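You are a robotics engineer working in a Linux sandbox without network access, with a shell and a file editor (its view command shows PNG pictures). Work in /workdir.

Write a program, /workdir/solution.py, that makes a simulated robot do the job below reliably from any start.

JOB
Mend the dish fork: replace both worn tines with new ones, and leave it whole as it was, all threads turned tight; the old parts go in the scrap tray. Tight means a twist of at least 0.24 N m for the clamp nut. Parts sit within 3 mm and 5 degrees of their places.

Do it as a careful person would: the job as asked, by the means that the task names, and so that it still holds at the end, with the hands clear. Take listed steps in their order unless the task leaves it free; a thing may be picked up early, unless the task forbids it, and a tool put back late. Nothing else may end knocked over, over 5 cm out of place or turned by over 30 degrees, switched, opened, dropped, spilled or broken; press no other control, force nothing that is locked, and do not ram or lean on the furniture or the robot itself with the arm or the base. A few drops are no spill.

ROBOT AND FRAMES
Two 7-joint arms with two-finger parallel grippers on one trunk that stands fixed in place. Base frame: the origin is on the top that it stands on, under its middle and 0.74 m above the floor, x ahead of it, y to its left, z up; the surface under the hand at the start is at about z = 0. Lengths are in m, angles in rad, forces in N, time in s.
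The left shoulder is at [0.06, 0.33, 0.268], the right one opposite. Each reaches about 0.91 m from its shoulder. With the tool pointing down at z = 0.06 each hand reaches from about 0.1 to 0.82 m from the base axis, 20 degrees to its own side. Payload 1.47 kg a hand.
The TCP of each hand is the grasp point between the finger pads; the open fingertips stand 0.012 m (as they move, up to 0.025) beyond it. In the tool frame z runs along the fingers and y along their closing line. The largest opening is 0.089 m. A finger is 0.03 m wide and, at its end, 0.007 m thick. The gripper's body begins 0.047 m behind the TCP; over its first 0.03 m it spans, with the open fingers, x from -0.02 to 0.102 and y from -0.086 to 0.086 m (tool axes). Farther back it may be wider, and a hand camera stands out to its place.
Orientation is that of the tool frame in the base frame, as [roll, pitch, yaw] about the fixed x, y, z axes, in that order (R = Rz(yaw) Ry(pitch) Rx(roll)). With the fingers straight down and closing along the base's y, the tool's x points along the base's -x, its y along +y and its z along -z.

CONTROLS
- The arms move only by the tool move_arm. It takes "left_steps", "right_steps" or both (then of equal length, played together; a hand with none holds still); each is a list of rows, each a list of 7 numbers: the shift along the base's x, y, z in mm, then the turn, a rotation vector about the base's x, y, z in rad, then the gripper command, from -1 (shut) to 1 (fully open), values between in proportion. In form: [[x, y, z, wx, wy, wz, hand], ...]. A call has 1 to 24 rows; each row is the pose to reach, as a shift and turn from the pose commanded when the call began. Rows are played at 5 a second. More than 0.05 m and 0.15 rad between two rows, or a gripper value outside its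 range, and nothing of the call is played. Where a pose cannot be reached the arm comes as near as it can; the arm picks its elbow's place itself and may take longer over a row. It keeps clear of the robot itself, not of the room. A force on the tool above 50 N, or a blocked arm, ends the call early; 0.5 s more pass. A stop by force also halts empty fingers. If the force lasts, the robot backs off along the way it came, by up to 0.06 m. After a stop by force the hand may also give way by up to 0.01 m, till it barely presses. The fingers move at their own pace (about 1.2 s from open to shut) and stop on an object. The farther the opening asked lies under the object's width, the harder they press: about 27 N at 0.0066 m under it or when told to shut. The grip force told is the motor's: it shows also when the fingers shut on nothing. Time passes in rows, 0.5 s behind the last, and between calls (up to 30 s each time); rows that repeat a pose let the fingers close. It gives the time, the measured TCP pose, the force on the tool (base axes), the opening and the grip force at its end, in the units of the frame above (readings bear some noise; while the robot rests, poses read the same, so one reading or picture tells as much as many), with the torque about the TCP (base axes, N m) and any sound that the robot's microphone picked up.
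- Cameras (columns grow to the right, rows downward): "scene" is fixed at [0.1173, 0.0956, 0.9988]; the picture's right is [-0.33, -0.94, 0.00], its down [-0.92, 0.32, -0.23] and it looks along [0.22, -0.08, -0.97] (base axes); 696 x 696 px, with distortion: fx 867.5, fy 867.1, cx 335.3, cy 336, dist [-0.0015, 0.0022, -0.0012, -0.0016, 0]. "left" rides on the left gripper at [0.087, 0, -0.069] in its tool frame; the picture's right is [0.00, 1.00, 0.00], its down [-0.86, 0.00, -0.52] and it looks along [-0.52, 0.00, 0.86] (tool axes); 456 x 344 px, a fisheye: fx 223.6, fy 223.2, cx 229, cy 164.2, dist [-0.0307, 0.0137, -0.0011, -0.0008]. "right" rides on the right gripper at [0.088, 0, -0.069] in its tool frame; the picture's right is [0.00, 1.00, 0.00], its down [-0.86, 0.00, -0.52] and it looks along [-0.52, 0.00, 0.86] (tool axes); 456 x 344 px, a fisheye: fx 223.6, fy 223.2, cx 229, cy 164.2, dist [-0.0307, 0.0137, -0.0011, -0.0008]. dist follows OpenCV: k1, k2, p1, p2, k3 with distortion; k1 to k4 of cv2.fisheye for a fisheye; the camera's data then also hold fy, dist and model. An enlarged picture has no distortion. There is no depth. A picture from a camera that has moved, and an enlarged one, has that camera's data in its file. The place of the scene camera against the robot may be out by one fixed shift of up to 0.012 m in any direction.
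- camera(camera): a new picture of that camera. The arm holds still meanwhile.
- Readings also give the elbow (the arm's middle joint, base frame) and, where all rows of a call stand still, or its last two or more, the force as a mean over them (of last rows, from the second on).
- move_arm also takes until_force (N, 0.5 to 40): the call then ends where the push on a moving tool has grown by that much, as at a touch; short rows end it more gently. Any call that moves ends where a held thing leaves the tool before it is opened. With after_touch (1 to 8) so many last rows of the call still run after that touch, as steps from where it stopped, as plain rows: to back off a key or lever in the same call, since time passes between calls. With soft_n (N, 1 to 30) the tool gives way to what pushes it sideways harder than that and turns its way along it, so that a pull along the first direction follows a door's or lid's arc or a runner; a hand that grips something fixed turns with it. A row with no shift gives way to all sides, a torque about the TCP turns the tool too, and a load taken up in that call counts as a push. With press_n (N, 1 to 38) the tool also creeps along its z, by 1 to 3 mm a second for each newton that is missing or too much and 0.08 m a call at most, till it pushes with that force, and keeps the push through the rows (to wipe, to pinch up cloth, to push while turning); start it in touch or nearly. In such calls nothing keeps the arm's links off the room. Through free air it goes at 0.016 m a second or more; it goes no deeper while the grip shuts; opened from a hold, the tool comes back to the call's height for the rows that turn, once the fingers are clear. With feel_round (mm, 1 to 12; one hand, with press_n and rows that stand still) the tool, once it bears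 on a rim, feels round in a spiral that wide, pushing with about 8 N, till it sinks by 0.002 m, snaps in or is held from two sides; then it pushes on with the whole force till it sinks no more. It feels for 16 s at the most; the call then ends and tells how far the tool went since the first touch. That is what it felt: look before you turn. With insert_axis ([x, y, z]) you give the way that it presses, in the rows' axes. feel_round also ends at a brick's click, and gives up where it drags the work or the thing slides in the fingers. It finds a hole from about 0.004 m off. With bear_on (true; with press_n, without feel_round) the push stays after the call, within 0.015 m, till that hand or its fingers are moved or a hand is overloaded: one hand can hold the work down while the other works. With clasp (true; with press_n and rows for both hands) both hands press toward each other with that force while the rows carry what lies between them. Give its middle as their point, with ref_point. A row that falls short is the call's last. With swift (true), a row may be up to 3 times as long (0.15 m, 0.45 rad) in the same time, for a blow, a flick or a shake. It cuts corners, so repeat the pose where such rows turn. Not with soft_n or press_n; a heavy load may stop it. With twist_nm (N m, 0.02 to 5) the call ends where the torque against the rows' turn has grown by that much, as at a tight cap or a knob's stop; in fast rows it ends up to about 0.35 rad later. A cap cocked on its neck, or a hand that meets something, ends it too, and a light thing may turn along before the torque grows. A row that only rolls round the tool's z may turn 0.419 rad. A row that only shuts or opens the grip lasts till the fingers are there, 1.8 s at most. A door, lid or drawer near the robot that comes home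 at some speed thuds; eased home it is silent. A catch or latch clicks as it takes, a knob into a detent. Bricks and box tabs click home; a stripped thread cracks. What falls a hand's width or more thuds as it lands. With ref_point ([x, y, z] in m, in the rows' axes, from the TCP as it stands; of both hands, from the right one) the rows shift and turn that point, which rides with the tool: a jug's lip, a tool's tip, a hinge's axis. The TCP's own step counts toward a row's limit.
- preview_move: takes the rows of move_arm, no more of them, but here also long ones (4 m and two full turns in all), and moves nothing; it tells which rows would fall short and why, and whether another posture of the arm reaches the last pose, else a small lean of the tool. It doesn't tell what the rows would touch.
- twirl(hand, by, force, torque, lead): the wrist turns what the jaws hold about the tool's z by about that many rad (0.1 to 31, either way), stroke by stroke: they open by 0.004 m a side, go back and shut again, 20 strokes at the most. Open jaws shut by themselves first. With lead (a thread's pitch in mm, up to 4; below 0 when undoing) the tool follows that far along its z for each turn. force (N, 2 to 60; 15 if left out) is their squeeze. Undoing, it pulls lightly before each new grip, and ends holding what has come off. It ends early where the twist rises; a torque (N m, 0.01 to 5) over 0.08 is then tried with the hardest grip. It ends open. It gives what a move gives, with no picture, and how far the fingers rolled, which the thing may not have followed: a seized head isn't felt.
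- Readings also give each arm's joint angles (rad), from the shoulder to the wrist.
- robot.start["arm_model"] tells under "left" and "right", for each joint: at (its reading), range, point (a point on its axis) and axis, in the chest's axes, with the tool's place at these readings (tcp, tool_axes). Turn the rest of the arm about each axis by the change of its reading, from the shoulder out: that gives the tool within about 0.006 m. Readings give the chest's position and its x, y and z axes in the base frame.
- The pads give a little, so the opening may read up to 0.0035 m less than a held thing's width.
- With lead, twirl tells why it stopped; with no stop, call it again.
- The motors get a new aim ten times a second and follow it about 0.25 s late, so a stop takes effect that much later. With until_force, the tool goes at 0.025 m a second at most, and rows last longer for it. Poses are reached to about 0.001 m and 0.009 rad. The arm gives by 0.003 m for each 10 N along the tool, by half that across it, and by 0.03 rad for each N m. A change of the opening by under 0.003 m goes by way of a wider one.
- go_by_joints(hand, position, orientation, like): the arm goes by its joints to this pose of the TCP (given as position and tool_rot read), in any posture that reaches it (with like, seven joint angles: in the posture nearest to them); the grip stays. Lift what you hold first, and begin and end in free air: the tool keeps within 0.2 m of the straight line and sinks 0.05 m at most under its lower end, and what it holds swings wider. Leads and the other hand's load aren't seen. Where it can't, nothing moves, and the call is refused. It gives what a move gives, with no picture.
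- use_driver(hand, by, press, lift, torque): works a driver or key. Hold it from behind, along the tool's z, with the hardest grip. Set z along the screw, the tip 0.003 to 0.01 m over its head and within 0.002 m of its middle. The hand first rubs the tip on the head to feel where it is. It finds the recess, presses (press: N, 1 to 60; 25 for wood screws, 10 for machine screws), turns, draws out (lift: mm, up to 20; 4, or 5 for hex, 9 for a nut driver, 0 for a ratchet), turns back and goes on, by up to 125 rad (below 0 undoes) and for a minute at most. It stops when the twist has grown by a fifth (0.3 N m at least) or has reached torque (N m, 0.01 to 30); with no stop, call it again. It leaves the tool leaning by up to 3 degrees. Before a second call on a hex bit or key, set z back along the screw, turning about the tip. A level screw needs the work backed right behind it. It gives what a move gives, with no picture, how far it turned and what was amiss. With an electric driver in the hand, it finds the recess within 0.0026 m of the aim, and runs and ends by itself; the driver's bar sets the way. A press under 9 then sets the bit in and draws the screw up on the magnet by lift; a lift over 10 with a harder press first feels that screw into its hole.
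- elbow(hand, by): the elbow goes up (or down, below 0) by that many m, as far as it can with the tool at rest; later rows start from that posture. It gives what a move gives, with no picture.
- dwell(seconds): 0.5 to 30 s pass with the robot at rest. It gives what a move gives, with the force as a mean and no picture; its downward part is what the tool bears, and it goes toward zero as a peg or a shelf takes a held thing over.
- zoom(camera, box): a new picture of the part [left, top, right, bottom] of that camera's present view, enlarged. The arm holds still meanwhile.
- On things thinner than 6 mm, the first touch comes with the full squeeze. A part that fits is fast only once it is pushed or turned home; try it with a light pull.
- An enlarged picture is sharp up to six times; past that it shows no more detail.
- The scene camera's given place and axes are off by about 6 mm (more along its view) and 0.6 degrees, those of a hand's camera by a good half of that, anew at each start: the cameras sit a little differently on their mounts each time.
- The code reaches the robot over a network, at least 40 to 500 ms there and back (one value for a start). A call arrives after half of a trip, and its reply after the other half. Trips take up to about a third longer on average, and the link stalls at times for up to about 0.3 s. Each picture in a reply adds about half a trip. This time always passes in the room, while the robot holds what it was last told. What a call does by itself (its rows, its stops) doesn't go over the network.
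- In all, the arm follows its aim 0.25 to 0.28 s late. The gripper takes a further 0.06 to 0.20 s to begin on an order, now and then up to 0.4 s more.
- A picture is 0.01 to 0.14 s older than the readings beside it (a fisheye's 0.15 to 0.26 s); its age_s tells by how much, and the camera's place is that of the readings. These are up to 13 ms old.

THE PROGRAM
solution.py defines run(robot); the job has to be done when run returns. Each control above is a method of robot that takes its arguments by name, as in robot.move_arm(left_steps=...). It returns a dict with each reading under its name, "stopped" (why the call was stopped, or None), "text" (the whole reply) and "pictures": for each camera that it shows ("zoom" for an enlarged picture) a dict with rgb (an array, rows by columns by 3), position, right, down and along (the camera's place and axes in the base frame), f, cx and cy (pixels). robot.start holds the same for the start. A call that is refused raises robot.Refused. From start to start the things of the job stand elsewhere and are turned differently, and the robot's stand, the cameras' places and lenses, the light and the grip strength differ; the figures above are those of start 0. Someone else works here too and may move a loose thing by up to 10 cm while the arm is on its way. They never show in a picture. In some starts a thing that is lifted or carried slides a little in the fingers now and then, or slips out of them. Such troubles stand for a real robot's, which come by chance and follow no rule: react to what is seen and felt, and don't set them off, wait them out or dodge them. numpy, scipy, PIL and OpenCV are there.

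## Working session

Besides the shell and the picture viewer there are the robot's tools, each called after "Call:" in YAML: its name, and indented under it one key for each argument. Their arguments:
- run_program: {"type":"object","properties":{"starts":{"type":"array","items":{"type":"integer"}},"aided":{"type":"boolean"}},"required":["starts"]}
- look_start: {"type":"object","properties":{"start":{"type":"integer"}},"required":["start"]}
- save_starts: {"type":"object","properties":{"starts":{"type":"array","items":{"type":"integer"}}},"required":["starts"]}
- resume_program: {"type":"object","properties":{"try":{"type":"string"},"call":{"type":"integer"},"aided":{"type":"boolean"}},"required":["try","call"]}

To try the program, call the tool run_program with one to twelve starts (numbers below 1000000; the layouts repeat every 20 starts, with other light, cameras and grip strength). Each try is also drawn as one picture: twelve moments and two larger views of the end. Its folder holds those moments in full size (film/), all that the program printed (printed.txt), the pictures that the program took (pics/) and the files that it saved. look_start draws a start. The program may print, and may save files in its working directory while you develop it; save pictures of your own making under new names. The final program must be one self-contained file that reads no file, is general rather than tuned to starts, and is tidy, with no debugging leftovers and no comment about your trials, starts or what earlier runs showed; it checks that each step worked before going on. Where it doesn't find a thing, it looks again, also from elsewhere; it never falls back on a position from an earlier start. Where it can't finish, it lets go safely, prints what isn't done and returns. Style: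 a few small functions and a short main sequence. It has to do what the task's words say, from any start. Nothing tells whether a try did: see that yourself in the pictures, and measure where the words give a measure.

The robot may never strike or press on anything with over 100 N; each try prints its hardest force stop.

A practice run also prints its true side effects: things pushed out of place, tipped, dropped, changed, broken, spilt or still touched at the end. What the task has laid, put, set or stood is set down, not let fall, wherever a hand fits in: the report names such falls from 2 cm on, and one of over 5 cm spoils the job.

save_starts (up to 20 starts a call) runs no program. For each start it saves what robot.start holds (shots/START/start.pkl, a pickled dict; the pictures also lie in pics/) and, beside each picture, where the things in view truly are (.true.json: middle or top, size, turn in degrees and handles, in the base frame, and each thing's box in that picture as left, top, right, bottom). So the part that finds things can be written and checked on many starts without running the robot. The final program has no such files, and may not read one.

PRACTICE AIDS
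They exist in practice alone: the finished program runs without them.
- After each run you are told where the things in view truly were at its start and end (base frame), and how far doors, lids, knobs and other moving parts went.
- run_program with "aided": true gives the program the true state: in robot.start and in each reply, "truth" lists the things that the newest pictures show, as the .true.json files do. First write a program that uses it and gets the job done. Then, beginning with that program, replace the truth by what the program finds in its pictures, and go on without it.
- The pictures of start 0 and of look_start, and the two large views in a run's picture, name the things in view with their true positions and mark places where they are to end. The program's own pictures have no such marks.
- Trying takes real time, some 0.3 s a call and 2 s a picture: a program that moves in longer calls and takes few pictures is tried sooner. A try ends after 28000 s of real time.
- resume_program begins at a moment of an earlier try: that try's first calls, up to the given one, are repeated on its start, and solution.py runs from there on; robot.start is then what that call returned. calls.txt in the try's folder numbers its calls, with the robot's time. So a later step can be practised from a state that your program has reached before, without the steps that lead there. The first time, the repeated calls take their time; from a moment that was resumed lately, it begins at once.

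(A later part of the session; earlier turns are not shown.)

Call:
run_program:
  starts: [7]
  aided: true

```text
start 7: the program ran to its end; ended at 59 s after 152 calls; force stops 0; side effects: none; picture: runs/020_start7/film.png
truly, at the start (base frame, m): new tine middle [0.446, 0.153, 0.009], turned -96.0 degrees; new tine middle [0.161, 0.037, 0.009], turned -75.0 degrees; fork hood middle [0.296, 0.0, 0.065], turned -90.0 degrees; worn tine middle [0.27, 0.089, 0.053], turned -90.0 degrees; worn tine middle [0.322, 0.089, 0.053], turned -90.0 degrees; scrap tray top [0.268, 0.397, 0.004], turned -103.0 degrees; stop pin middle [0.416, -0.35, 0.011], turned 90.0 degrees; stop pin middle [0.361, -0.35, 0.011], turned 90.0 degrees; thumb nut middle [0.416, -0.41, 0.009], turned 90.0 degrees; thumb nut middle [0.356, -0.41, 0.009], turned 90.0 degrees; tag reader middle [0.356, -0.475, 0.008], turned -86.0 degrees; scrap tray middle [0.268, 0.397, 0.015], turned -103.0 degrees; stop bar middle [0.441, -0.5, 0.006], turned -2.0 degrees; number tag middle [0.271, -0.46, 0.024], turned 0.0 degrees; tag holder middle [0.271, -0.46, 0.01], turned -90.0 degrees; leaflet middle [0.62, 0.129, 0.133], turned -91.0 degrees
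truly, at the end (base frame, m): new tine middle [0.446, 0.153, 0.009], turned -96.0 degrees; new tine middle [0.161, 0.037, 0.009], turned -75.0 degrees; fork hood middle [0.296, 0.0, 0.065], turned -90.0 degrees; worn tine middle [0.27, 0.089, 0.053], turned -90.0 degrees; worn tine middle [0.322, 0.089, 0.053], turned -90.0 degrees; scrap tray top [0.268, 0.397, 0.004], turned -103.0 degrees; leaflet middle [0.62, 0.129, 0.133], turned -91.0 degrees
left [299.2  49.1 299.5] -0.8989999999999999 [0.44, -0.403, 0.356, 2.204, 0.141, 1.319, -0.166]
parked [0.0598, -0.8502, 0.3497] [-1.548, 0.152, -0.026, 1.508, 0.003, 1.484, -0.007] None
left hand would fall short: row 19, 20, 21, 22 (row 19: the arm would meet the other arm; short by 0.005 m and 0.0 rad; no clear posture reaches the last pose from here; it does with the tool turned by [-0.244, 0.07, 0.0] rad about the base axes)
arm 30 150a 160b 170b 160b | 120a 150b 170b 150b | - 150b 160b 150b | 320b 330b 320b 140b
arm 140 170a 160a 200a 160a | 140a 140a 170a 140a | 120a 150a 160a 150a | 120a 150a 160a 150a
arm 230 160a 190a 210a 190a | 140a 160a 170a 160a | - 150a 160a 140a | - 140a 150a 140a
post 30 240b 240b 240b 240b | 60b 110b 120b 110b | 60b 110b 120b 110b | 70b 110b 120b 110b
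post 140 240a 240a 240a 240a | 40b 70b 90b 70b | 30b 70b 90b 70b | 40b 70b 90b 70b
post 230 240a 240a 60b 240a | - 40b 60b 40b | - 50b 60b 50b | - 40b - 40b
parked [-0.1745, -0.8387, 0.35] [-1.951, 0.312, -0.065, 1.292, 0.019, 1.541, -0.014] None
arm 30 120a 160b 170b 160b | - 150b 170b 150b | - 150b 160b 150b | 320b 330b 320b 140b
arm 140 140a 150a 160a 140a | 120a 150a 160a 150a | 120a 150a 160a 150a | 120a 150a 160a 150a
arm 230 120a 160a 170a 150a | - 140a 150a 140a | - 140a 150a 140a | - 150a 160a 150a
```

```bash
cd /workdir && cat runs/020_start7/printed.txt | cut -c1-600
```

```text
left [299.2  49.1 299.5] -0.8989999999999999 [0.44, -0.403, 0.356, 2.204, 0.141, 1.319, -0.166]
parked [0.0598, -0.8502, 0.3497] [-1.548, 0.152, -0.026, 1.508, 0.003, 1.484, -0.007] None
left hand would fall short: row 19, 20, 21, 22 (row 19: the arm would meet the other arm; short by 0.005 m and 0.0 rad; no clear posture reaches the last pose from here; it does with the tool turned by [-0.244, 0.07, 0.0] rad about the base axes)
arm 30 150a 160b 170b 160b | 120a 150b 170b 150b | - 150b 160b 150b | 320b 330b 320b 140b
arm 140 170a 160a 200a 160a | 140a 140a 170a 140a | 120a 150a 160a 150a | 120a 150a 160a 150a
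arm 230 160a 190a 210a 190a | 140a 160a 170a 160a | - 150a 160a 140a | - 140a 150a 140a
post 30 240b 240b 240b 240b | 60b 110b 120b 110b | 60b 110b 120b 110b | 70b 110b 120b 110b
post 140 240a 240a 240a 240a | 40b 70b 90b 70b | 30b 70b 90b 70b | 40b 70b 90b 70b
post 230 240a 240a 60b 240a | - 40b 60b 40b | - 50b 60b 50b | - 40b - 40b
parked [-0.1745, -0.8387, 0.35] [-1.951, 0.312, -0.065, 1.292, 0.019, 1.541, -0.014] None
arm 30 120a 160b 170b 160b | - 150b 170b 150b | - 150b 160b 150b | 320b 330b 320b 140b
arm 140 140a 150a 160a 140a | 120a 150a 160a 150a | 120a 150a 160a 150a | 120a 150a 160a 150a
arm 230 120a 160a 170a 150a | - 140a 150a 140a | - 140a 150a 140a | - 150a 160a 150a
```

```bash
cd /workdir; ls; ls dev; wc -l dev/main.py; sed -n 1,420p dev/main.py
```

```text
dev
pics
runs
shots
solution.py
start0
tmp
ba.py
bias.py
cal.py
col.py
dims.py
dims2.py
dropper.py
e1.py
e2.py
e3.py
e4.py
e5.py
e6.py
e7.py
e8.py
e9.py
ed.py
h1.py
h2.py
hb.py
hooks.py
hset.py
lib0.py
main.py
main_v1.py
main_v2.py
main_v3.py
mc.py
mont.py
off.py
off_v2.py
ortho.py
slipper.py
sum.sh
t1.py
t2.py
1229 dev/main.py
"""Mend the dish fork: hood, nut and clamp plate off, worn tines to the scrap tray,
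new tines onto the pins, then plate, nut and hood back on.

Lengths are in mm and angles in rad; poses are 4x4 matrices in the base frame.
The fork's frame has its origin on the table under the stud and x along the tines.
A part's frame has its origin on its underside; a tine's lies between its two holes.
"""
import contextlib
import functools
import itertools
from collections import namedtuple

import cv2
import numpy as np
from scipy.ndimage import distance_transform_edt, gaussian_filter, map_coordinates
from scipy.optimize import least_squares
from scipy.spatial.transform import Rotation

PITCH = 1.25            # of the stud's thread
THREAD = 8.3            # the nut meets the thread this far above its seat
TWIST = 0.36            # N m on the clamp nut
SEAT_Z, PLATE_Z, NUT_Z, HOOD_Z = 45.0, 57.0, 67.0, 37.0
PIN_TOP, STUD_TOP, FORK_TOP = 63.5, 80.0, 94.0
TINE_Y = 26.0
WIDE_OPEN = 89.0
HOVER = 60.0            # the hand camera looks at a part from this far over its grasp
TRIES = 8
SURVEY_Z = 290.0
WRIST_REACH = (142.0, 620.0)  # from the shoulder
DOWN = np.diag([-1.0, 1.0, -1.0, 1.0])
FACES = np.vstack([np.eye(3), -np.eye(3)])
RANDOM = np.random.default_rng()
inv = np.linalg.inv


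class Trouble(Exception):
    """A step did not come out as it should."""


class Lost(Trouble):
    """A part is nowhere to be seen, so that trying again is of no use."""


# ---------------------------------------------------------------- geometry

def pose(x=0.0, y=0.0, z=0.0, yaw=0.0):
    return offset([x, y, z, 0.0, 0.0, yaw])


def offset(steps):
    """Poses from shifts and rotation vectors (six numbers each)."""
    steps = np.asarray(steps, float)
    frames = np.zeros(steps.shape[:-1] + (4, 4))
    frames[..., :3, :3] = Rotation.from_rotvec(steps[..., 3:]).as_matrix()
    frames[..., :3, 3] = steps[..., :3]
    frames[..., 3, 3] = 1.0
    return frames


def apply(frame, points):
    return np.asarray(points, float) @ frame[:3, :3].T + frame[:3, 3]


def apply_all(frames, points):
    return points @ frames[:, :3, :3].transpose(0, 2, 1) + frames[:, None, :3, 3]


def unit(vectors):
    return vectors / (np.linalg.norm(vectors, axis=-1, keepdims=True) + 1e-9)


def difference(goal, frame):
    """Shift and rotation vector, in base axes, that take frame to goal."""
    turn = Rotation.from_matrix(goal[:3, :3] @ frame[:3, :3].T).as_rotvec()
    return np.r_[goal[:3, 3] - frame[:3, 3], turn]


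def stepped(frame, step):
    moved = offset([0, 0, 0, *step[3:]]) @ frame
    moved[:3, 3] = frame[:3, 3] + step[:3]
    return moved


def at_height(frame, z):
    return pose(z=z - frame[2, 3]) @ frame


def heading(frame):
    return np.arctan2(frame[1, 0], frame[0, 0])


def face_up(frame):
    """The axis of a frame that points most nearly up."""
    return FACES[np.argmax(FACES @ frame[2, :3])]


def wrap(angle):
    return (angle + np.pi) % (2 * np.pi) - np.pi


def apart(a, b):
    return float(np.hypot(*(a[:2, 3] - b[:2, 3])))


def grid(*axes):
    return np.stack(np.meshgrid(*axes, indexing="ij"), -1).reshape(-1, len(axes))


def box_points(box, spacing):
    return grid(*[np.linspace(lo, hi, 2 + int((hi - lo) / spacing)) for lo, hi in zip(*box)])


def clearance(points, solids):
    """Distance of each point from the nearest of the (frame, boxes) solids."""
    least = np.full(len(points), np.inf)
    for frame, boxes in solids:
        local = apply(inv(frame), points)
        for lo, hi in boxes:
            outside = np.maximum(np.maximum(lo - local, local - hi), 0)
            least = np.minimum(least, np.linalg.norm(outside, axis=1))
    return least


def hidden(points, eye, boxes):
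    """Which points lie behind one of the boxes as seen from eye."""
    rays = eye - points + 1e-9
    blocked = np.zeros(len(points), bool)
    for lo, hi in boxes:
        a, b = (lo + 0.2 - points) / rays, (hi - 0.2 - points) / rays
        enter, leave = np.minimum(a, b).max(1), np.maximum(a, b).min(1)
        blocked |= (leave > enter) & (leave > 0) & (enter < 1)
    return blocked


# ---------------------------------------------------------------- shapes

def box(x0, x1, y0, y1, z0, z1):
    return np.array([[x0, y0, z0], [x1, y1, z1]], float)


def box_edges(corners, spacing=4.0, lowest=-1.0, rounding=0.0):
    """Samples of a box's edges: point, tangent, the normals of the two faces, and rounding."""
    axes, rows = np.eye(3), []
    for a, side_b, side_c in itertools.product(range(3), (0, 1), (0, 1)):
        b, c = (a + 1) % 3, (a + 2) % 3
        rest = corners[side_b, b] * axes[b] + corners[side_c, c] * axes[c]
        for along in np.arange(corners[0, a] + 3, corners[1, a] - 2.9, spacing):
            rows.append(np.r_[rest + along * axes[a], axes[a],
                              (2 * side_b - 1) * axes[b], (2 * side_c - 1) * axes[c], rounding])
    rows = np.array(rows)
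    return rows[rows[:, 2] > lowest]


def ring(x, y, z, radius, face=1, count=16, lobes=0.0, rounding=None):
    """Samples of a circle on the upper or lower face; with rounding, of that face's lobed rim."""
    angle = np.arange(count) * 2 * np.pi / count
    out = np.stack([np.cos(angle), np.sin(angle), 0 * angle], 1)
    normal = np.tile([0.0, 0.0, face], (count, 1))
    r = (radius - lobes * np.cos(12 * angle))[:, None]
    tangent = unit(np.cross([0, 0, 1], out) + out * 12 * lobes * np.sin(12 * angle)[:, None] / r)
    other = normal if rounding is None else np.cross(tangent, [0, 0, 1])
    return np.hstack([[x, y, z] + r * out, tangent, normal, other, np.full((count, 1), rounding or 0.0)])


def tine_edges():
    """A bar with two holes at one end and a ramp up to a lip at the other."""
    bar = box_edges(TINE_BAR, 6.0, rounding=0.5)
    holes = [ring(x, 0, 6 + 6 * face, 3.3, face, 24) for x in (-12, 12) for face in (1, -1)]
    lip = [[x, y, z, 0, 1, 0, 0, 0, 1, 0, 0, 1, 0]
           for x, z in ((183, 12), (193.5, 17), (200, 17)) for y in range(-8, 9, 2)]
    ramp = [[183 + 10.5 * share, 10 * side, 12 + 5 * share, 0.9, 0, 0.43, 0, side, 0, 0, 0, 1, 0]
            for share in np.linspace(0.2, 0.9, 8) for side in (1, -1)]
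    return [bar[(bar[:, 0] < 183) | (bar[:, 2] < 12)], *holes, lip, ramp]


def hood_edges():
    """A rounded shell, open below, with a notch in each long side."""
    shell, notch = box_edges(HOOD_BOX, rounding=2.0), box_edges(NOTCH, lowest=1)
    shell = shell[(shell[:, 2] > 1) | (abs(shell[:, 1]) > NOTCH[1, 1])]
    notch = notch[notch[:, 3] == 0]
    notch[:, 6:12] = np.tile(np.sign(notch[:, :3]) * [1, 0, 0], 2)
    return [shell, notch]


class Shape:
    """The edges that show in a picture, the boxes that hide some, and the outer box.

    The fingers can close on the box body. The shape is the same in each of its twins' poses.
    """

    def __init__(self, edges, boxes, outer, colour, turns=1, flips=1, body=None):
        self.edges, self.boxes, self.outer, self.colour = np.vstack(edges), boxes, outer, colour
        self.middle, self.body = outer.mean(0), boxes[0] if body is None else body
        self.twins = [pose(*self.middle, 2 * np.pi * turn / turns) @ offset([0, 0, 0, np.pi * flip, 0, 0])
                      @ pose(*-self.middle) for flip in range(flips) for turn in range(turns)]

    def lying(self, up):
        """Its pose with its own direction up on top, on the level 0 and centred on the origin."""
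        frame = np.eye(4)
        frame[:3, :3] = Rotation.align_vectors([[0, 0, 1]], [up])[0].as_matrix()
        corners = apply(frame, box_points(self.outer, np.inf))
        return pose(*-corners.mean(0)[:2], -corners[:, 2].min()) @ frame


HOOD_BOX = box(-27.5, 27.5, -45.5, 45.5, 0, 56)
NOTCH = box(-27.5, 27.5, -38, 38, 0, 22)
PLATE_BOX = box(-21, 21, -38, 38, 0, 10)
NUT_BOX = box(-15.5, 15.5, -15.5, 15.5, 0, 18)
TINE_BOX = box(-22, 200, -10, 10, 0, 17)
TINE_BAR = box(-22, 200, -10, 10, 0, 12)
TINE_LIP = box(193.5, 200, -10, 10, 0, 17)
TRAY_BOX = box(-135, 135, -60, 60, 0, 30)
TRAY_WALLS = [box(-135, 135, y, y + 4, 0, 30) for y in (-60, 56)] + \
             [box(x, x + 4, -60, 60, 0, 30) for x in (-135, 131)]
BASE_PLATE = box(-99.6, 170, -49.5, 49.5, 0, 5)
TABS = box(-71.6, -48.3, -71.5, 71.5, 0, 5)
BLOCK = box(-33.6, 27.9, -45.5, 45.5, 5, HOOD_Z)
REST = box(142.5, 157.8, -41.8, 41.8, 5, SEAT_Z)
STAND = [BASE_PLATE, TABS, BLOCK, REST, box(-24, 24, -43, 43, 5, SEAT_Z),
         box(-77, -69, -46, 46, 5, FORK_TOP), box(-69, -54, -36, 36, 8, 82),
         box(-54, -27.6, -18, 18, 28, 65), box(-4, 4, -4, 4, 5, STUD_TOP)]

HOLES = [(0, 0, 4.7)] + [(x, y, 3.35) for x in (-12, 12) for y in (-TINE_Y, TINE_Y)]
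HOOD = Shape(hood_edges(), [box(-26.5, 26.5, -44.5, 44.5, 22, 55)], HOOD_BOX, "grey", 2,
             body=box(-27.5, 27.5, -45.5, 45.5, 22, 56))
PLATE = Shape([box_edges(PLATE_BOX)] + [ring(x, y, 5 + 5 * face, radius, face)
                                        for x, y, radius in HOLES for face in (1, -1)],
              [PLATE_BOX], PLATE_BOX, "grey", 2, 2)
NUT = Shape([ring(0, 0, 17.9, 15.6, 1, 72, 0.48, 1.6), ring(0, 0, 4.2, 15.6, -1, 72, 0.48, 1.6),
             ring(0, 0, 17.1, 4.55, 1, 24), ring(0, 0, 17.1, 6.25, 1, 24),
             ring(0, 0, 0, 7, -1, 24, rounding=0.0), ring(0, 0, 0, 4.55, -1, 24)],
            [box(-10, 10, -10, 10, 5, 16)], NUT_BOX, "red", 12, body=box(-15.5, 15.5, -15.5, 15.5, 4, 18))
NEW_TINE = Shape(tine_edges(), [TINE_BAR, TINE_LIP], TINE_BOX, "blue")
WORN_TINE = Shape(tine_edges(), [TINE_BAR, TINE_LIP], TINE_BOX, "tan")
TRAY = Shape([box_edges(TRAY_BOX, 8.0, lowest=29)], TRAY_WALLS, TRAY_BOX, "red", 2)


def whole_fork():
    """The fork as it stands at first, with its hood and tines on."""
    tines = [TINE_BAR + [0, y, SEAT_Z] for y in (-TINE_Y, TINE_Y)]
    edges = [box_edges(b, 5.0, lowest=b[1, 2] - 1) for b in (BASE_PLATE, TABS, BLOCK, REST)]
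    hood = box_edges(HOOD_BOX + [0, 0, HOOD_Z], 3.0, HOOD_Z + 1, rounding=2.0)
    return Shape(edges + [hood], STAND + tines + [HOOD.boxes[0] + [0, 0, HOOD_Z]],
                 box(-100, 170, -72, 72, 0, FORK_TOP), "tan")


WRIST = pose(z=-247)   # in the tool's frame


def fingertip(opening):
    """How far the fingertips stand beyond the TCP; they swing on 55 mm links."""
    return float(np.sqrt(55.0 ** 2 - (opening / 2 - 9) ** 2) - 30)


def finger_boxes(opening):
    tip, boxes = fingertip(opening), []
    for thick, near, far in ((7.5, 0, 13), (14, 13, 38), (21, 38, 50), (33, 50, 62), (46, 62, 95)):
        y0, y1 = opening / 2, opening / 2 + thick
        boxes += [box(-15, 15, y0, y1, tip - far, tip - near),
                  box(-15, 15, -y1, -y0, tip - far, tip - near)]
    return boxes + [box(-33, 33, -53, 53, -150, -47)]


@functools.cache
def gripper_points(opening):
    """Points all over the fingers, the gripper's body and its camera."""
    boxes = finger_boxes(opening) + [box(70, 114, -17, 17, -100, -60)]
    return np.vstack([box_points(b, 7.0) for b in boxes])


# ---------------------------------------------------------------- seeing

def log_colour(rgb):
    """Red and blue against green, and brightness, on a log scale."""
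    light = np.log(rgb.astype(np.float32) + 4)
    return np.dstack([light[..., 0] - light[..., 1], light[..., 2] - light[..., 1], light[..., 1]])


def table_colour(rgb):
    """The colour of the green table top in this camera."""
    colour = log_colour(rgb).reshape(-1, 3)
    colour = colour[colour[:, 2] > 4]
    greenest = np.median(colour[np.argsort(colour[:, 0] + 2 * colour[:, 1])[:len(colour) // 10]], 0)
    return np.median(colour[(abs(colour - greenest)[:, :2] < 0.1).all(1)], 0)


def colour_masks(colour):
    """Sorts colours, given against the table's, into those of the things."""
    red, blue, light = np.moveaxis(colour, -1, 0)
    masks = {"table": (abs(red) < 0.12) & (abs(blue) < 0.09) & (light > -0.6) & (light < 0.3),
             "blue": (blue > 0.28) & (blue + 0.35 * light > 0.22) & (red < 0.3),
             "tan": (red > 0.27) & (red < 0.65) & (blue < -0.07),
             "red": red > 0.7,
             "white": (red > 0.16) & (red < 0.5) & (abs(blue) < 0.09) & (light > 0.2)}
    masks["grey"] = ((red > 0.05) & (red < 0.6) & (blue > -0.12) & (light > -0.55)
                     & ~masks["table"] & ~masks["blue"])
    return masks


def sample(image, pixels):
    pixels = pixels.astype(np.float32)
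    return cv2.remap(image, pixels[..., 0], pixels[..., 1], cv2.INTER_LINEAR,
                     borderMode=cv2.BORDER_CONSTANT, borderValue=(np.nan,) * 3)


def level_grid(centre, radius, z, cell):
    """Points on a level plane in square cells, rows along x."""
    steps = np.arange(-radius, radius + 1, cell)
    return grid(centre[0] + steps, centre[1] + steps, [z]).reshape(len(steps), -1, 3)


class View:
    """A picture of a hand's camera, with where the hand and its fingers were."""

    def __init__(self, picture, hand):
        self.picture, self.hand, self.tool = picture, hand, hand.tool
        self.gripper = (hand.tool, finger_boxes(hand.opening))
        self.tone = cv2.GaussianBlur(np.sqrt(picture["rgb"].astype(np.float32) / 255), (0, 0), 0.8)

    @property
    def camera(self):
        return self.tool @ self.hand.mount

    def pixels(self, points):
        """Where points, given in the camera's frame, lie in the picture."""
        p, (x, y, z) = self.picture, np.moveaxis(points, -1, 0)
        if p.get("model") == "fisheye":
            r = np.hypot(x, y) + 1e-9
            angle = np.minimum(np.arctan2(r, z), 1.6)
            scale = angle * np.polyval([*p["dist"][::-1], 1.0], angle ** 2) / r
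        else:
            scale = 1 / np.maximum(z, 1.0)
        return np.stack([p["cx"] + p["f"] * x * scale, p["cy"] + p.get("fy", p["f"]) * y * scale], -1)

    def project(self, edges, frames):
        """For each pose: the edge samples' pixels, their normals there, and which face the camera."""
        relative = inv(self.camera) @ frames
        pixels = self.pixels(apply_all(relative, edges[:, :3]))
        tangent = self.pixels(apply_all(relative, edges[:, :3] + 0.1 * edges[:, 3:6])) - pixels
        rays = inv(relative)[:, None, :3, 3] - edges[:, :3]
        facing = np.maximum((rays * edges[:, 6:9]).sum(2), (rays * edges[:, 9:12]).sum(2)) > 0
        return pixels, unit(tangent[..., ::-1] * [-1, 1]), facing

    def colours(self, points):
        """The colour masks at rows of points."""
        pixels = self.pixels(apply(inv(self.camera), points))
        return colour_masks(sample(log_colour(self.picture["rgb"]), pixels) - self.hand.table)

    def evidence(self, shape, points):
        """1 where a point shows in the shape's colour, -1 where bare table shows."""
        masks = self.colours(points)
        return masks[shape.colour].astype(np.float32) - masks["table"]

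    def visible(self, shape, placed, solids):
        """The shape's edge samples that this view should show, rounded edges where they are seen."""
        eye, edges = apply(inv(placed), self.camera[:3, 3]), shape.edges.copy()
        points, tangent, first, second, rounding = np.split(edges, [3, 6, 9, 12], axis=1)
        outline = unit(np.cross(tangent, eye - points))
        outline *= np.sign((outline * (first + second)).sum(1, keepdims=True))
        crease = np.minimum(((eye - points) * first).sum(1), ((eye - points) * second).sum(1)) > 0
        points += rounding * (np.where(crease[:, None], unit(first + second), outline) - first - second)
        (pixels,), _, (facing,) = self.project(edges, placed[None])
        inside = ((pixels > 3) & (pixels < np.array(self.tone.shape[1::-1]) - 4)).all(1)
        edges = edges[facing & inside]
        for frame, boxes in [(placed, shape.boxes), self.gripper, *solids]:
            local = inv(frame) @ placed
            edges = edges[~hidden(apply(local, edges[:, :3]), apply(local, eye), boxes)]
        return edges

    def per_mm(self, point):
        return self.picture["f"] / max(apply(inv(self.camera), point)[2], 60.0)

    def edge_scores(self, edges, frames, blur):
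        """For each of many poses, how much edge the picture has where the shape would."""
        blur = max(blur * self.per_mm(frames[0, :3, 3]), 1.0)
        tone = cv2.GaussianBlur(self.tone, (0, 0), blur)
        gx, gy = (cv2.Sobel(tone, -1, i, 1 - i, scale=blur / 8) for i in (1, 0))
        tensor = np.dstack([(gx * gx).sum(2), (gx * gy).sum(2), (gy * gy).sum(2)])
        scores = []
        for batch in np.array_split(frames, 1 + len(frames) // 500):
            pixels, normals, facing = self.project(edges, batch)
            xx, xy, yy = np.moveaxis(np.nan_to_num(sample(tensor, pixels)), -1, 0)
            nx, ny = np.moveaxis(normals, -1, 0)
            across = xx * nx * nx + 2 * xy * nx * ny + yy * ny * ny
            strength = np.sqrt(abs(across)) - np.sqrt(abs(xx + yy - across))
            scores.append((np.sqrt(np.clip(strength / 0.03, 0, 1)) * facing).sum(1) / (facing.sum(1) + 1))
        return np.concatenate(scores)

    def edges_near(self, edges, placed, reach):
        """The picture's edge across each sample, up to about reach mm off: place, normal, weight."""
        (pixels,), (normals,), _ = self.project(edges, placed[None])
        reach = max(reach * self.per_mm(placed[:3, 3]), 1.5)
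        steps = np.arange(-2 * reach, 2 * reach + 0.1, 0.25)
        profile = sample(self.tone, pixels[:, None] + steps[:, None] * normals[:, None])
        slope = np.nan_to_num(np.linalg.norm(profile[:, 6:] - profile[:, :-6], axis=2))
        peak = (slope[:, 1:-1] >= slope[:, 2:]) & (slope[:, 1:-1] > slope[:, :-2])
        slope, steps = slope[:, 1:-1] * peak, steps[4:-4]
        best = (slope * np.exp(-(steps / reach) ** 2)).argmax(1)
        strength = slope[np.arange(len(best)), best]
        return pixels + steps[best, None] * normals, normals, np.clip(strength / 0.04 - 0.2, 0, 1)


def spot(views, shape, centre, radius, z):
    """Rough poses of upright things with the shape's colour and outline on the level z, best first."""
    cell, size = 3.0, shape.outer[1] - shape.outer[0]
    points = level_grid(centre, radius, z + 0.7 * size[2], cell)
    evidence = np.clip(sum(view.evidence(shape, points) for view in views), -1, 1)
    around_origin = level_grid((0, 0), cell * int(size.max() / 4), 0, cell)
    best, turn = np.full(evidence.shape, -9.0), np.zeros(evidence.shape)
    for yaw in np.arange(0, np.pi, 8 / size.max()):
        beyond = (abs(apply(pose(yaw=-yaw), around_origin)) - size / 2)[..., :2].max(-1)
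        inner, around = beyond < 0, (beyond > 1.5) & (beyond < 12)
        kernel = (inner / inner.sum() - around / around.sum()).astype(np.float32)
        score = cv2.filter2D(evidence, -1, kernel, borderType=cv2.BORDER_CONSTANT)
        turn[score > best] = yaw
        best = np.maximum(best, score)
    best[cv2.blur((evidence > 0).astype(np.float32), (5, 5)) < 0.05] -= 0.3
    found = []
    while best.max() > 0.75 and len(found) < 4:
        index = np.unravel_index(best.argmax(), best.shape)
```

```bash
cd /workdir; sed -n 420,830p dev/main.py
```

```text
        index = np.unravel_index(best.argmax(), best.shape)
        middle = pose(*points[index][:2], z, turn[index])
        found.append(middle @ pose(-shape.middle[0]))
        best[(abs(apply(inv(middle), points)[..., :2]) < 0.75 * size[:2]).all(-1)] = -9
    return found


def align(views, shape, placed, reaches, pivot, spread, solids=(), mount=False):
    """Draws the shape's edges onto those in the views; gives its pose and the share that agree.

    The pose may change about the frame pivot, on the axes where spread is not zero.
    With mount, the camera's place on the hand is found along with it.
    """
    hand, free = views[0].hand, np.flatnonzero(spread)
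    scale = np.r_[np.asarray(spread)[free], [4.0] * 3 * mount, [0.008] * 3 * mount]
    start, start_mount, x = placed, hand.mount, np.zeros(len(scale))

    def unpack(x):
        step = np.zeros(6)
        step[free] = (x * scale)[:len(free)]
        camera = start_mount @ offset((x * scale)[len(free):]) if mount else start_mount
        return pivot @ offset(step) @ inv(pivot) @ start, camera

    def misses(x):
        frame, camera = unpack(x)
        return np.concatenate([
            ((view.pixels(apply(inv(view.tool @ camera) @ frame, edges[:, :3])) - found) * normals).sum(1)
            / per_mm for view, per_mm, edges, found, normals, _ in pairs])

    for reach in reaches:
        seen = [(view, view.visible(shape, placed, solids)) for view in views]
        pairs = [(view, view.per_mm(start[:3, 3]), edges, *view.edges_near(edges, placed, reach))
                 for view, edges in seen if len(edges) > 20]
        if not pairs:
            return start, 0.0
        weight = np.concatenate([pair[-1] for pair in pairs])
        x = least_squares(lambda x: np.r_[misses(x) * weight, 0.3 * x], x,
                          loss="cauchy", f_scale=reach / 3, max_nfev=8).x
        placed, hand.mount = unpack(x)
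    return placed, float(np.mean((abs(misses(x)) < 0.45) & (weight > 0.1)))


def locate(view, shape, guess, pivot, spread, solids=()):
    """Searches the poses within spread of guess; gives the best and the share of edges met."""
    edges = view.visible(shape, guess, solids)
    if len(edges) <= 20:
        return guess, 0.0
    lever = np.percentile(np.linalg.norm(apply(inv(pivot) @ guess, edges[:, :3]), axis=1), 80)
    levers, cell = np.array([1, 1, 1, lever, lever, lever]), 1.2
    while np.prod(2 * (levers * spread // cell) + 1) > 8000:
        cell *= 1.1
    cells = grid(*[np.arange(-n, n + 1) for n in levers * spread // cell])
    frames = pivot @ offset(cells * cell / levers) @ inv(pivot) @ guess
    scores, fits = view.edge_scores(edges, frames, cell / 2), []
    while len(fits) < 3 and scores.max() > 0:
        best = scores.argmax()
        fits.append(align([view], shape, frames[best], (cell, 0.8, 0.5), pivot, spread, solids))
        scores[abs(cells - cells[best]).max(1) <= 1] = 0
    return max(fits, key=lambda fit: fit[1], default=(guess, 0.0))


def colour_field(views, shape, centre, radius, barred):
    """Gives a measure of how a point stands out in the shape's colour in all views, and likely points."""
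    cell = 4.0
    voxels = np.stack([level_grid(centre, radius, z, cell) for z in np.arange(0, 150, cell)], 2)
    points = voxels.reshape(-1, 3)
    field = np.mean([view.evidence(shape, points.reshape(len(voxels), -1, 3)) for view in views], 0)
    field = field.reshape(voxels.shape[:3])
    field = 0.7 * (field - 0.7 * gaussian_filter(field, 3.0))
    field = gaussian_filter(np.where(barred(points).reshape(field.shape), -0.5, field), 0.7)
    odds = np.clip(field, 1e-3, 1).ravel() ** 4
    return (lambda places: map_coordinates(field, np.moveaxis(places - points[0], -1, 0) / cell, order=1),
            points[RANDOM.choice(len(points), 14000, p=odds / odds.sum())])


def grounded(shape, frames):
    """The poses, lifted where they would reach under the table."""
    lowest = apply_all(frames, box_points(shape.outer, np.inf))[..., 2].min(1)
    return offset(np.outer(np.maximum(-lowest, 0), np.eye(6)[2])) @ frames


def distinct(shape, frames, count, spacing):
    """The first so many poses that differ from each other."""
    corners = apply_all(frames, shape.outer * 0.5 + shape.middle * 0.5).reshape(len(frames), -1)
    left, kept = np.ones(len(frames), bool), []
    while left.any() and len(kept) < count:
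        kept.append(left.argmax())
        left &= abs(corners - corners[kept[-1]]).max(1) > spacing
    return frames[kept]


def hunt(views, shape, last, radius, barred):
    """Rough poses, best first, of a thing that lies any way up within radius of its last pose.

    Random poses are bred by how well colour and edges agree with them in all the views.
    """
    middle, edges = pose(*shape.middle), shape.edges[::1 + len(shape.edges) // 130]
    colour, likely = colour_field(views, shape, apply(last, shape.middle), radius, barred)
    inner = edges[::2, :3] - 2 * (edges[::2, 6:9] + edges[::2, 9:12])
    quarters = offset(np.c_[np.zeros((24, 3)), Rotation.create_group("O").as_rotvec()])
    lever = np.r_[1, 1, 1, np.linalg.norm(np.cross(np.eye(3), shape.outer[1] - shape.middle), axis=1)]
    anywhere = offset(np.c_[likely, RANDOM.uniform(-np.pi, np.pi, (len(likely), 1)) * [0, 0, 1]])
    nearby = last @ middle @ offset(RANDOM.normal(size=(6000, 6)) * 12 / lever)
    frames = np.vstack([anywhere @ RANDOM.choice(quarters, len(likely)), nearby]) @ inv(middle)
    frames[::2, 2, 3] -= RANDOM.uniform(0, 200, len(frames) // 2)
    for step in (12, 9, 7, 5, 4, 3, 2.5, 2, 1.5):
        frames = grounded(shape, frames)
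        scores = colour(apply_all(frames, inner)).mean(1)
        fair = np.argsort(-scores)[:3000]
        scores = scores[fair] + 2 * np.mean([view.edge_scores(edges, frames[fair], step / 3) for view in views], 0)
        best = distinct(shape, frames[fair[np.argsort(-scores)]], 150, 5.0)
        parents = best[(len(best) * RANDOM.random(4500) ** 2).astype(int)]
        steps = RANDOM.normal(size=(4500, 6)) * RANDOM.uniform(0, step, (4500, 1)) / lever
        turns = np.where(RANDOM.random((4500, 1, 1)) < 0.2, RANDOM.choice(quarters, 4500), np.eye(4))
        frames = np.vstack([best, parents @ middle @ offset(steps) @ turns @ inv(middle)])
    return best


def refine(views, shape, rough, solids):
    """The exact pose from a rough one, flat on the table if that fits as well, and the share of edges met."""
    reaches, pivot = (2.5, 1.5, 1.0, 0.7), pose(*apply(rough, shape.middle))
    free, share = align(views, shape, rough, reaches, pivot, (6, 6, 6, 0.2, 0.2, 0.2), solids)
    lying = shape.lying(face_up(free))
    place = free @ inv(lying)
    if abs(place[2, 3]) < 5:
        flat = pose(*place[:2, 3], 0, heading(place)) @ lying
        flat, flat_share = align(views, shape, flat, reaches, pivot, (6, 6, 0, 0, 0, 0.2), solids)
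        if flat_share > share - 0.06:
            return flat, max(share, flat_share)
    return free, share


def solve_mount(views, guesses, shape):
    """The fork's pose and the camera's place on the hand that fit all views at once."""
    hand = views[0].hand
    rows = np.vstack([np.hstack([view.camera[:3, :3], -np.eye(3)[:, :2]]) for view in views])
    fit = np.linalg.lstsq(rows, -np.concatenate([guess[:3, 3] for guess in guesses]), rcond=None)[0]
    hand.mount = hand.mount @ pose(*fit[:3])
    fork = pose(*fit[3:], 0, np.angle(sum(np.exp(1j * heading(guess)) for guess in guesses)))
    return align(views, shape, fork, (1.5, 1.0, 0.7, 0.5), fork, (5, 5, 0, 0, 0, 0.03), mount=True)


# ---------------------------------------------------------------- moving

class Hand:
    """One arm: its readings, the pose it was last told, its camera and what it holds."""

    def __init__(self, robot, side):
        self.robot, self.side, self.held, self.skyline = robot, side, None, FORK_TOP
        self.read(robot.start)
        self.aim, self.asked = self.tool, self.opening
        self.shoulder = 1000 * np.array(robot.start["arm_model"][side]["point"][0][:2])
        picture = robot.start["pictures"][side]
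        camera = pose(*1000 * np.asarray(picture["position"]))
        camera[:3, :3] = np.column_stack([picture["right"], picture["down"], picture["along"]])
        self.mount, self.table = inv(self.tool) @ camera, table_colour(picture["rgb"])
        self.first_view = View(picture, self)

    def read(self, reply):
        reading = {key[len(self.side) + 1:]: value for key, value in reply.items()
                   if key.startswith(self.side + "_")}
        self.tool = pose(*1000 * np.array(reading["position"]))
        self.tool[:3, :3] = Rotation.from_euler("xyz", reading["tool_rot"]).as_matrix()
        self.opening, self.squeeze = 1000 * reading["opening"], reading["grasp_force"]
        self.joints = reading["joint angles"]
        return reply["stopped"]

    def bearing(self, frame):
        x, y = frame[:2, 3] - self.shoulder
        return np.arctan2(y, x)

    def radius(self, frame):
        return np.hypot(*(frame[:2, 3] - self.shoulder))

    def wrist_turn(self, tool):
        """How far the camera points away from the line out of the shoulder."""
        return abs(wrap(heading(tool) - self.bearing(tool)))

    def reaches(self, tool):
        """Whether the arm can hold the tool there, clear of the trunk and the other arm."""
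        wrist, outline = tool @ WRIST, apply(tool, [[0, 0, 0], [95, 0, -80], WRIST[:3, 3]])[:, :2]
        span = np.hypot(self.radius(wrist) - 76, wrist[2, 3] - 268)
        return (WRIST_REACH[0] < span < WRIST_REACH[1] and self.wrist_turn(tool) < np.pi - 0.2
                and (np.hypot(*outline.T) > [80, 60, 85]).all()
                and (np.hypot(*(outline - self.shoulder * [1, -1]).T) > [125, 100, 135]).all())

    def path(self, goal, stride):
        """Poses from the aim to goal, swung round the shoulder, within the wrist's range."""
        swing = wrap(self.bearing(goal) - self.bearing(self.aim))
        turn = wrap(heading(goal) - heading(self.aim))
        wrist = self.joints[6] + turn - swing
        if abs(wrist) > 3.25 and abs(turn - swing) > 0.3:
            turn -= 2 * np.pi * np.sign(wrist)
        tilt = Rotation.from_matrix((inv(pose(yaw=turn) @ self.aim) @ goal)[:3, :3]).as_rotvec()
        radii, rise = [self.radius(self.aim), self.radius(goal)], goal[2, 3] - self.aim[2, 3]
        length = np.linalg.norm([swing * max(radii), radii[1] - radii[0], rise])
        count = int(max(length / stride, (abs(turn) + np.linalg.norm(tilt)) / 0.13)) + 1
        frames = []
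        for share in np.arange(1, count + 1) / count:
            frames.append(pose(yaw=share * turn) @ self.aim @ offset([0, 0, 0, *(share * tilt)]))
            angle, radius = self.bearing(self.aim) + share * swing, np.interp(share, (0, 1), radii)
            frames[-1][:2, 3] = self.shoulder + radius * np.array([np.cos(angle), np.sin(angle)])
            frames[-1][2, 3] = self.aim[2, 3] + share * rise
        return frames

    def play(self, frames, **options):
        """Runs through the poses; gives the reason if it was stopped on the way."""
        grip = float(np.clip(2 * self.asked / WIDE_OPEN - 1, -1, 1))
        for first in range(0, len(frames), 24):
            batch = frames[first:first + 24]
            rows = [[*difference(frame, self.aim).tolist(), grip] for frame in batch]
            stopped = self.read(self.robot.move_arm(**{self.side + "_steps": rows}, **options))
            self.aim = self.tool if stopped or "press_n" in options else batch[-1]
            self.check_load()
            if stopped:
                return stopped
        return None

    def move(self, goal, opening=None, stride=None):
        """Goes through free air, gently when loaded, and checks that it has arrived."""
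        self.asked = self.asked if opening is None else opening
        stopped = self.play(self.path(goal, stride or (22.0 if self.held else 35.0)) + [goal])
        miss = difference(self.tool, self.aim)
        if stopped or np.linalg.norm(miss[:3]) > 6 or np.linalg.norm(miss[3:]) > 0.06:
            self.aim = self.tool
            raise Trouble(f"the {self.side} hand did not arrive ({stopped})")
        self.aim = stepped(self.aim, 0.35 * miss)

    def settle(self, goal, point=(0, 0, 0), within=0.5):
        """Moves to goal until a point that rides with the tool is truly over its place."""
        for _ in range(5):
            self.move(goal, stride=12.0)
            miss = apply(goal, point) - apply(self.tool, point)
            if np.hypot(*miss[:2]) < within and np.linalg.norm(difference(goal, self.tool)[3:]) < 0.009:
                return

    def lower(self, z, force=4.0):
        """Goes straight down to z, or until it touches."""
        self.play(self.path(at_height(self.aim, z), 2.0), until_force=force)

    def rise(self, z, stride=None):
        if self.aim[2, 3] < z - 1:
            self.move(at_height(self.aim, z), stride=stride)

    def travel(self, goal, opening=None):
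        """Up over everything on the table, across, and down to goal."""
        step = difference(goal, self.aim)
        if np.hypot(*step[:2]) > 10 or np.linalg.norm(step[3:]) > 0.15:
            points = gripper_points(0)
            if self.held:
                points = np.vstack([points, self.held.corners(0, self.held.in_hand)])
            height = self.skyline + 20 - min((points @ tool[2, :3]).min() for tool in (self.aim, goal))
            self.rise(height)
            self.move(at_height(goal, max(height, goal[2, 3])), opening)
            if abs(self.joints[1]) > 0.15 and abs(self.joints[2]) > 0.45:
                self.read(self.robot.elbow(hand=self.side, by=0.3))
        if abs(difference(goal, self.aim)[:3]).max() > 1 or opening not in (None, self.asked):
            self.move(goal, opening)

    def park(self):
        """Swings out to its own side, high up and out of the other arm's way."""
        angle = 1.2 * np.sign(self.shoulder[1])
        goal = pose(yaw=angle - self.bearing(self.aim)) @ self.aim
        goal[:3, 3] = [*self.shoulder + 500 * np.array([np.cos(angle), np.sin(angle)]), 350]
        self.rise(350)
        self.move(goal)

    def set_fingers(self, opening):
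        self.asked = opening
        self.play([self.aim, self.aim])

    def let_go(self, opening):
        """Opens, and draws back along the fingers."""
        self.held = None
        self.set_fingers(opening)
        self.move(self.aim @ pose(z=-HOVER), stride=15.0)

    def grips(self, width):
        return abs(self.opening - width + 1) < 3.5 and self.squeeze > 8

    def check_load(self):
        part = self.held
        if part and not self.grips(part.grasp.width):
            self.held, part.lost, part.pose = None, True, self.tool @ part.in_hand
            raise Trouble(f"the {part.name} has left the fingers")

    def get_clear(self):
        self.play(self.path(self.aim @ pose(z=-30), 6.0), until_force=15)

    def twirl(self, turns, **options):
        reply = self.robot.twirl(hand=self.side, by=2 * np.pi * turns,
                                 lead=float(np.sign(turns)) * PITCH, **options)
        stopped = self.read(reply)
        self.aim, self.asked = self.tool, self.opening
        return stopped or ""

    def look(self, points=None):
        """A picture of the whole view, or an enlarged one that takes in the points."""
        if points is None:
            return View(self.robot.camera(camera=self.side)["pictures"][self.side], self)
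        pixels = self.first_view.pixels(apply(inv(self.tool @ self.mount), points))
        first, last = np.array([[45, 2], [411, 290]])
        corners = [*np.clip(pixels.min(0), first, last - 40), *np.clip(pixels.max(0), first + 40, last)]
        return View(self.robot.zoom(camera=self.side, box=[int(v) for v in corners])["pictures"]["zoom"], self)


# ---------------------------------------------------------------- the parts

# The tool's pose in the part's frame, the part's width there, the opening to come with,
# and how the part is then to lie when set down (None for a grasp that fits it to the fork).
Grasp = namedtuple("Grasp", "tool width opening lay")


def upright_grasps(width, opening, tip_height, places, yaws):
    """Grasps from above with the fingertips so high over the part's underside."""
    return [Grasp(pose(x, 0, tip_height + fingertip(width), yaw) @ DOWN, width, opening, None)
            for x in places for yaw in yaws]


def reach_in(shape, up, side, lean, lay, floor=2.0, shift=0.0):
    """Two grasps from the side up, leaning toward side, with the fingertips clear of both opposite faces."""
    closing, along = np.cross(up, side), -np.cos(lean) * up - np.sin(lean) * side
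    size = shape.body[1] - shape.body[0]
    width, tip = abs(closing @ size), shape.body.mean(0) + up * abs(up @ size) / 2 + side * shift + 30 * along
    for face, share in [(up, np.sin(lean))] + [(side, np.cos(lean))] * int(lean > 0):
        tip = tip + face * max((shape.outer @ face).min() + floor + 15 * share - tip @ face, 0)
    for sign in (1, -1):
        tool = pose(*tip - fingertip(width) * along)
        tool[:3, :3] = np.column_stack([sign * np.cross(closing, along), sign * closing, along])
        yield Grasp(tool, width, min(width + 11, WIDE_OPEN), lay)


class Part:
    """A loose part: its shape, where it was last seen, and the ways to grasp it."""

    def __init__(self, name, shape, placed, grasps=()):
        self.name, self.shape, self.pose, self.grasps = name, shape, placed, list(grasps)
        self.grasp = self.in_hand = None
        self.lost, self.misses = False, 0

    @property
    def middle(self):
        return apply(self.pose, self.shape.middle)

    def corners(self, margin, placed=None):
        outer = self.shape.outer + np.array([[-margin, -margin, 0], [margin, margin, 0]])
        return apply(self.pose if placed is None else placed, box_points(outer, 40.0))

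    def off_place(self, goal):
        """Distance of its middle from where it belongs, and the angle that it is out."""
        return (np.linalg.norm(self.middle - apply(goal, self.shape.middle)),
                min(np.linalg.norm(difference(goal @ twin, self.pose)[3:]) for twin in self.shape.twins))

    def found_at(self, placed):
        """Takes the twin of a pose that is most nearly upright and turned as before."""
        self.lost = False
        self.pose = max((placed @ twin for twin in self.shape.twins), key=lambda frame: (
            2 * abs(frame[2, :3]).max() + frame[2, 2] + 0.001 * np.trace(frame[:3, :3].T @ self.pose[:3, :3])))

    def ways(self, placed):
        """The grasps that lead on when it lies so, and those that only move it elsewhere."""
        shape, up = self.shape, face_up(placed)
        size = shape.body[1] - shape.body[0]
        sides = [side for side in FACES if side @ up == 0 and abs(np.cross(up, side) @ size) < 80]
        shifts = (0, 25, 50, 75) if size[0] > 150 else (0,)
        moving = [grasp._replace(opening=min(grasp.width + gap, WIDE_OPEN)) for lean, gap, floor, shift, side
                  in itertools.product((0.0, 0.35, 0.7), (11, 6), (2.0, 7.0), shifts, sides)
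                  for grasp in reach_in(shape, up, side, lean, shape.lying(up), floor, shift)]
        if up[2] > 0:
            return self.grasps, moving
        if size[0] > 150:
            # Set down half rolled over, a bar that lay on its side falls flat.
            return [grasp._replace(opening=grasp.width + 6) for side in sides if up[1] for grasp in reach_in(
                shape, up, side, 0.0, shape.lying(0.95 * up + FACES[2]), 12.5)], moving
        best = max(side[2] for side in sides)
        return [grasp for lean in np.radians([45, 30, 60]) for side in sides if side[2] == best
                for grasp in reach_in(shape, up, side, lean, shape.lying(side))], moving


def tine(name, shape, placed):
    grasps = [grasp for opening, tip in ((33, 1.5), (27, 1.5), (27, 7)) for grasp in
              upright_grasps(20, opening, tip, (70, 56, 84, 98), [0])
              + upright_grasps(20, opening, tip, (108, 94, 122, 136, 150), [np.pi])]
    return Part(name, shape, placed, grasps)


def yaw_spread(part):
    return np.pi / 12 if part.shape is NUT else 0.07


class Bench:
    """The fork, the parts around it and the hand that works on them."""

    def __init__(self, robot):
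        self.hand, self.spare = Hand(robot, "left"), Hand(robot, "right")
        self.fork, self.room, self.parts, self.bad_places = None, None, [], []

    def solids(self, but=None):
        return [(self.fork, STAND)] + [(part.pose, part.shape.boxes) for part in self.parts
                                       if part is not but and part is not self.hand.held]

    # ---- finding

    def overlook(self, point, count=4, height=SURVEY_Z):
        """Takes the camera over a point on the table, to one side of it after another."""
        hand, tools, stands = self.hand, [], grid(np.arange(160, 421, 20), np.arange(-300, 900, 20))
        own, other = (np.hypot(*(stands - arm.shoulder).T) for arm in (hand, self.spare))
        stands = stands[(own > 260) & (own < 600) & (other > 260)]
        for turn in np.pi * np.array([0, 0.5, 1, -0.5, 0.25, -0.75, -0.25, 0.75]):
            tool = pose(*point[:2], height, hand.bearing(pose(*point)) + np.pi / 2 + turn) \
                @ pose(20 - 0.45 * height) @ DOWN
```

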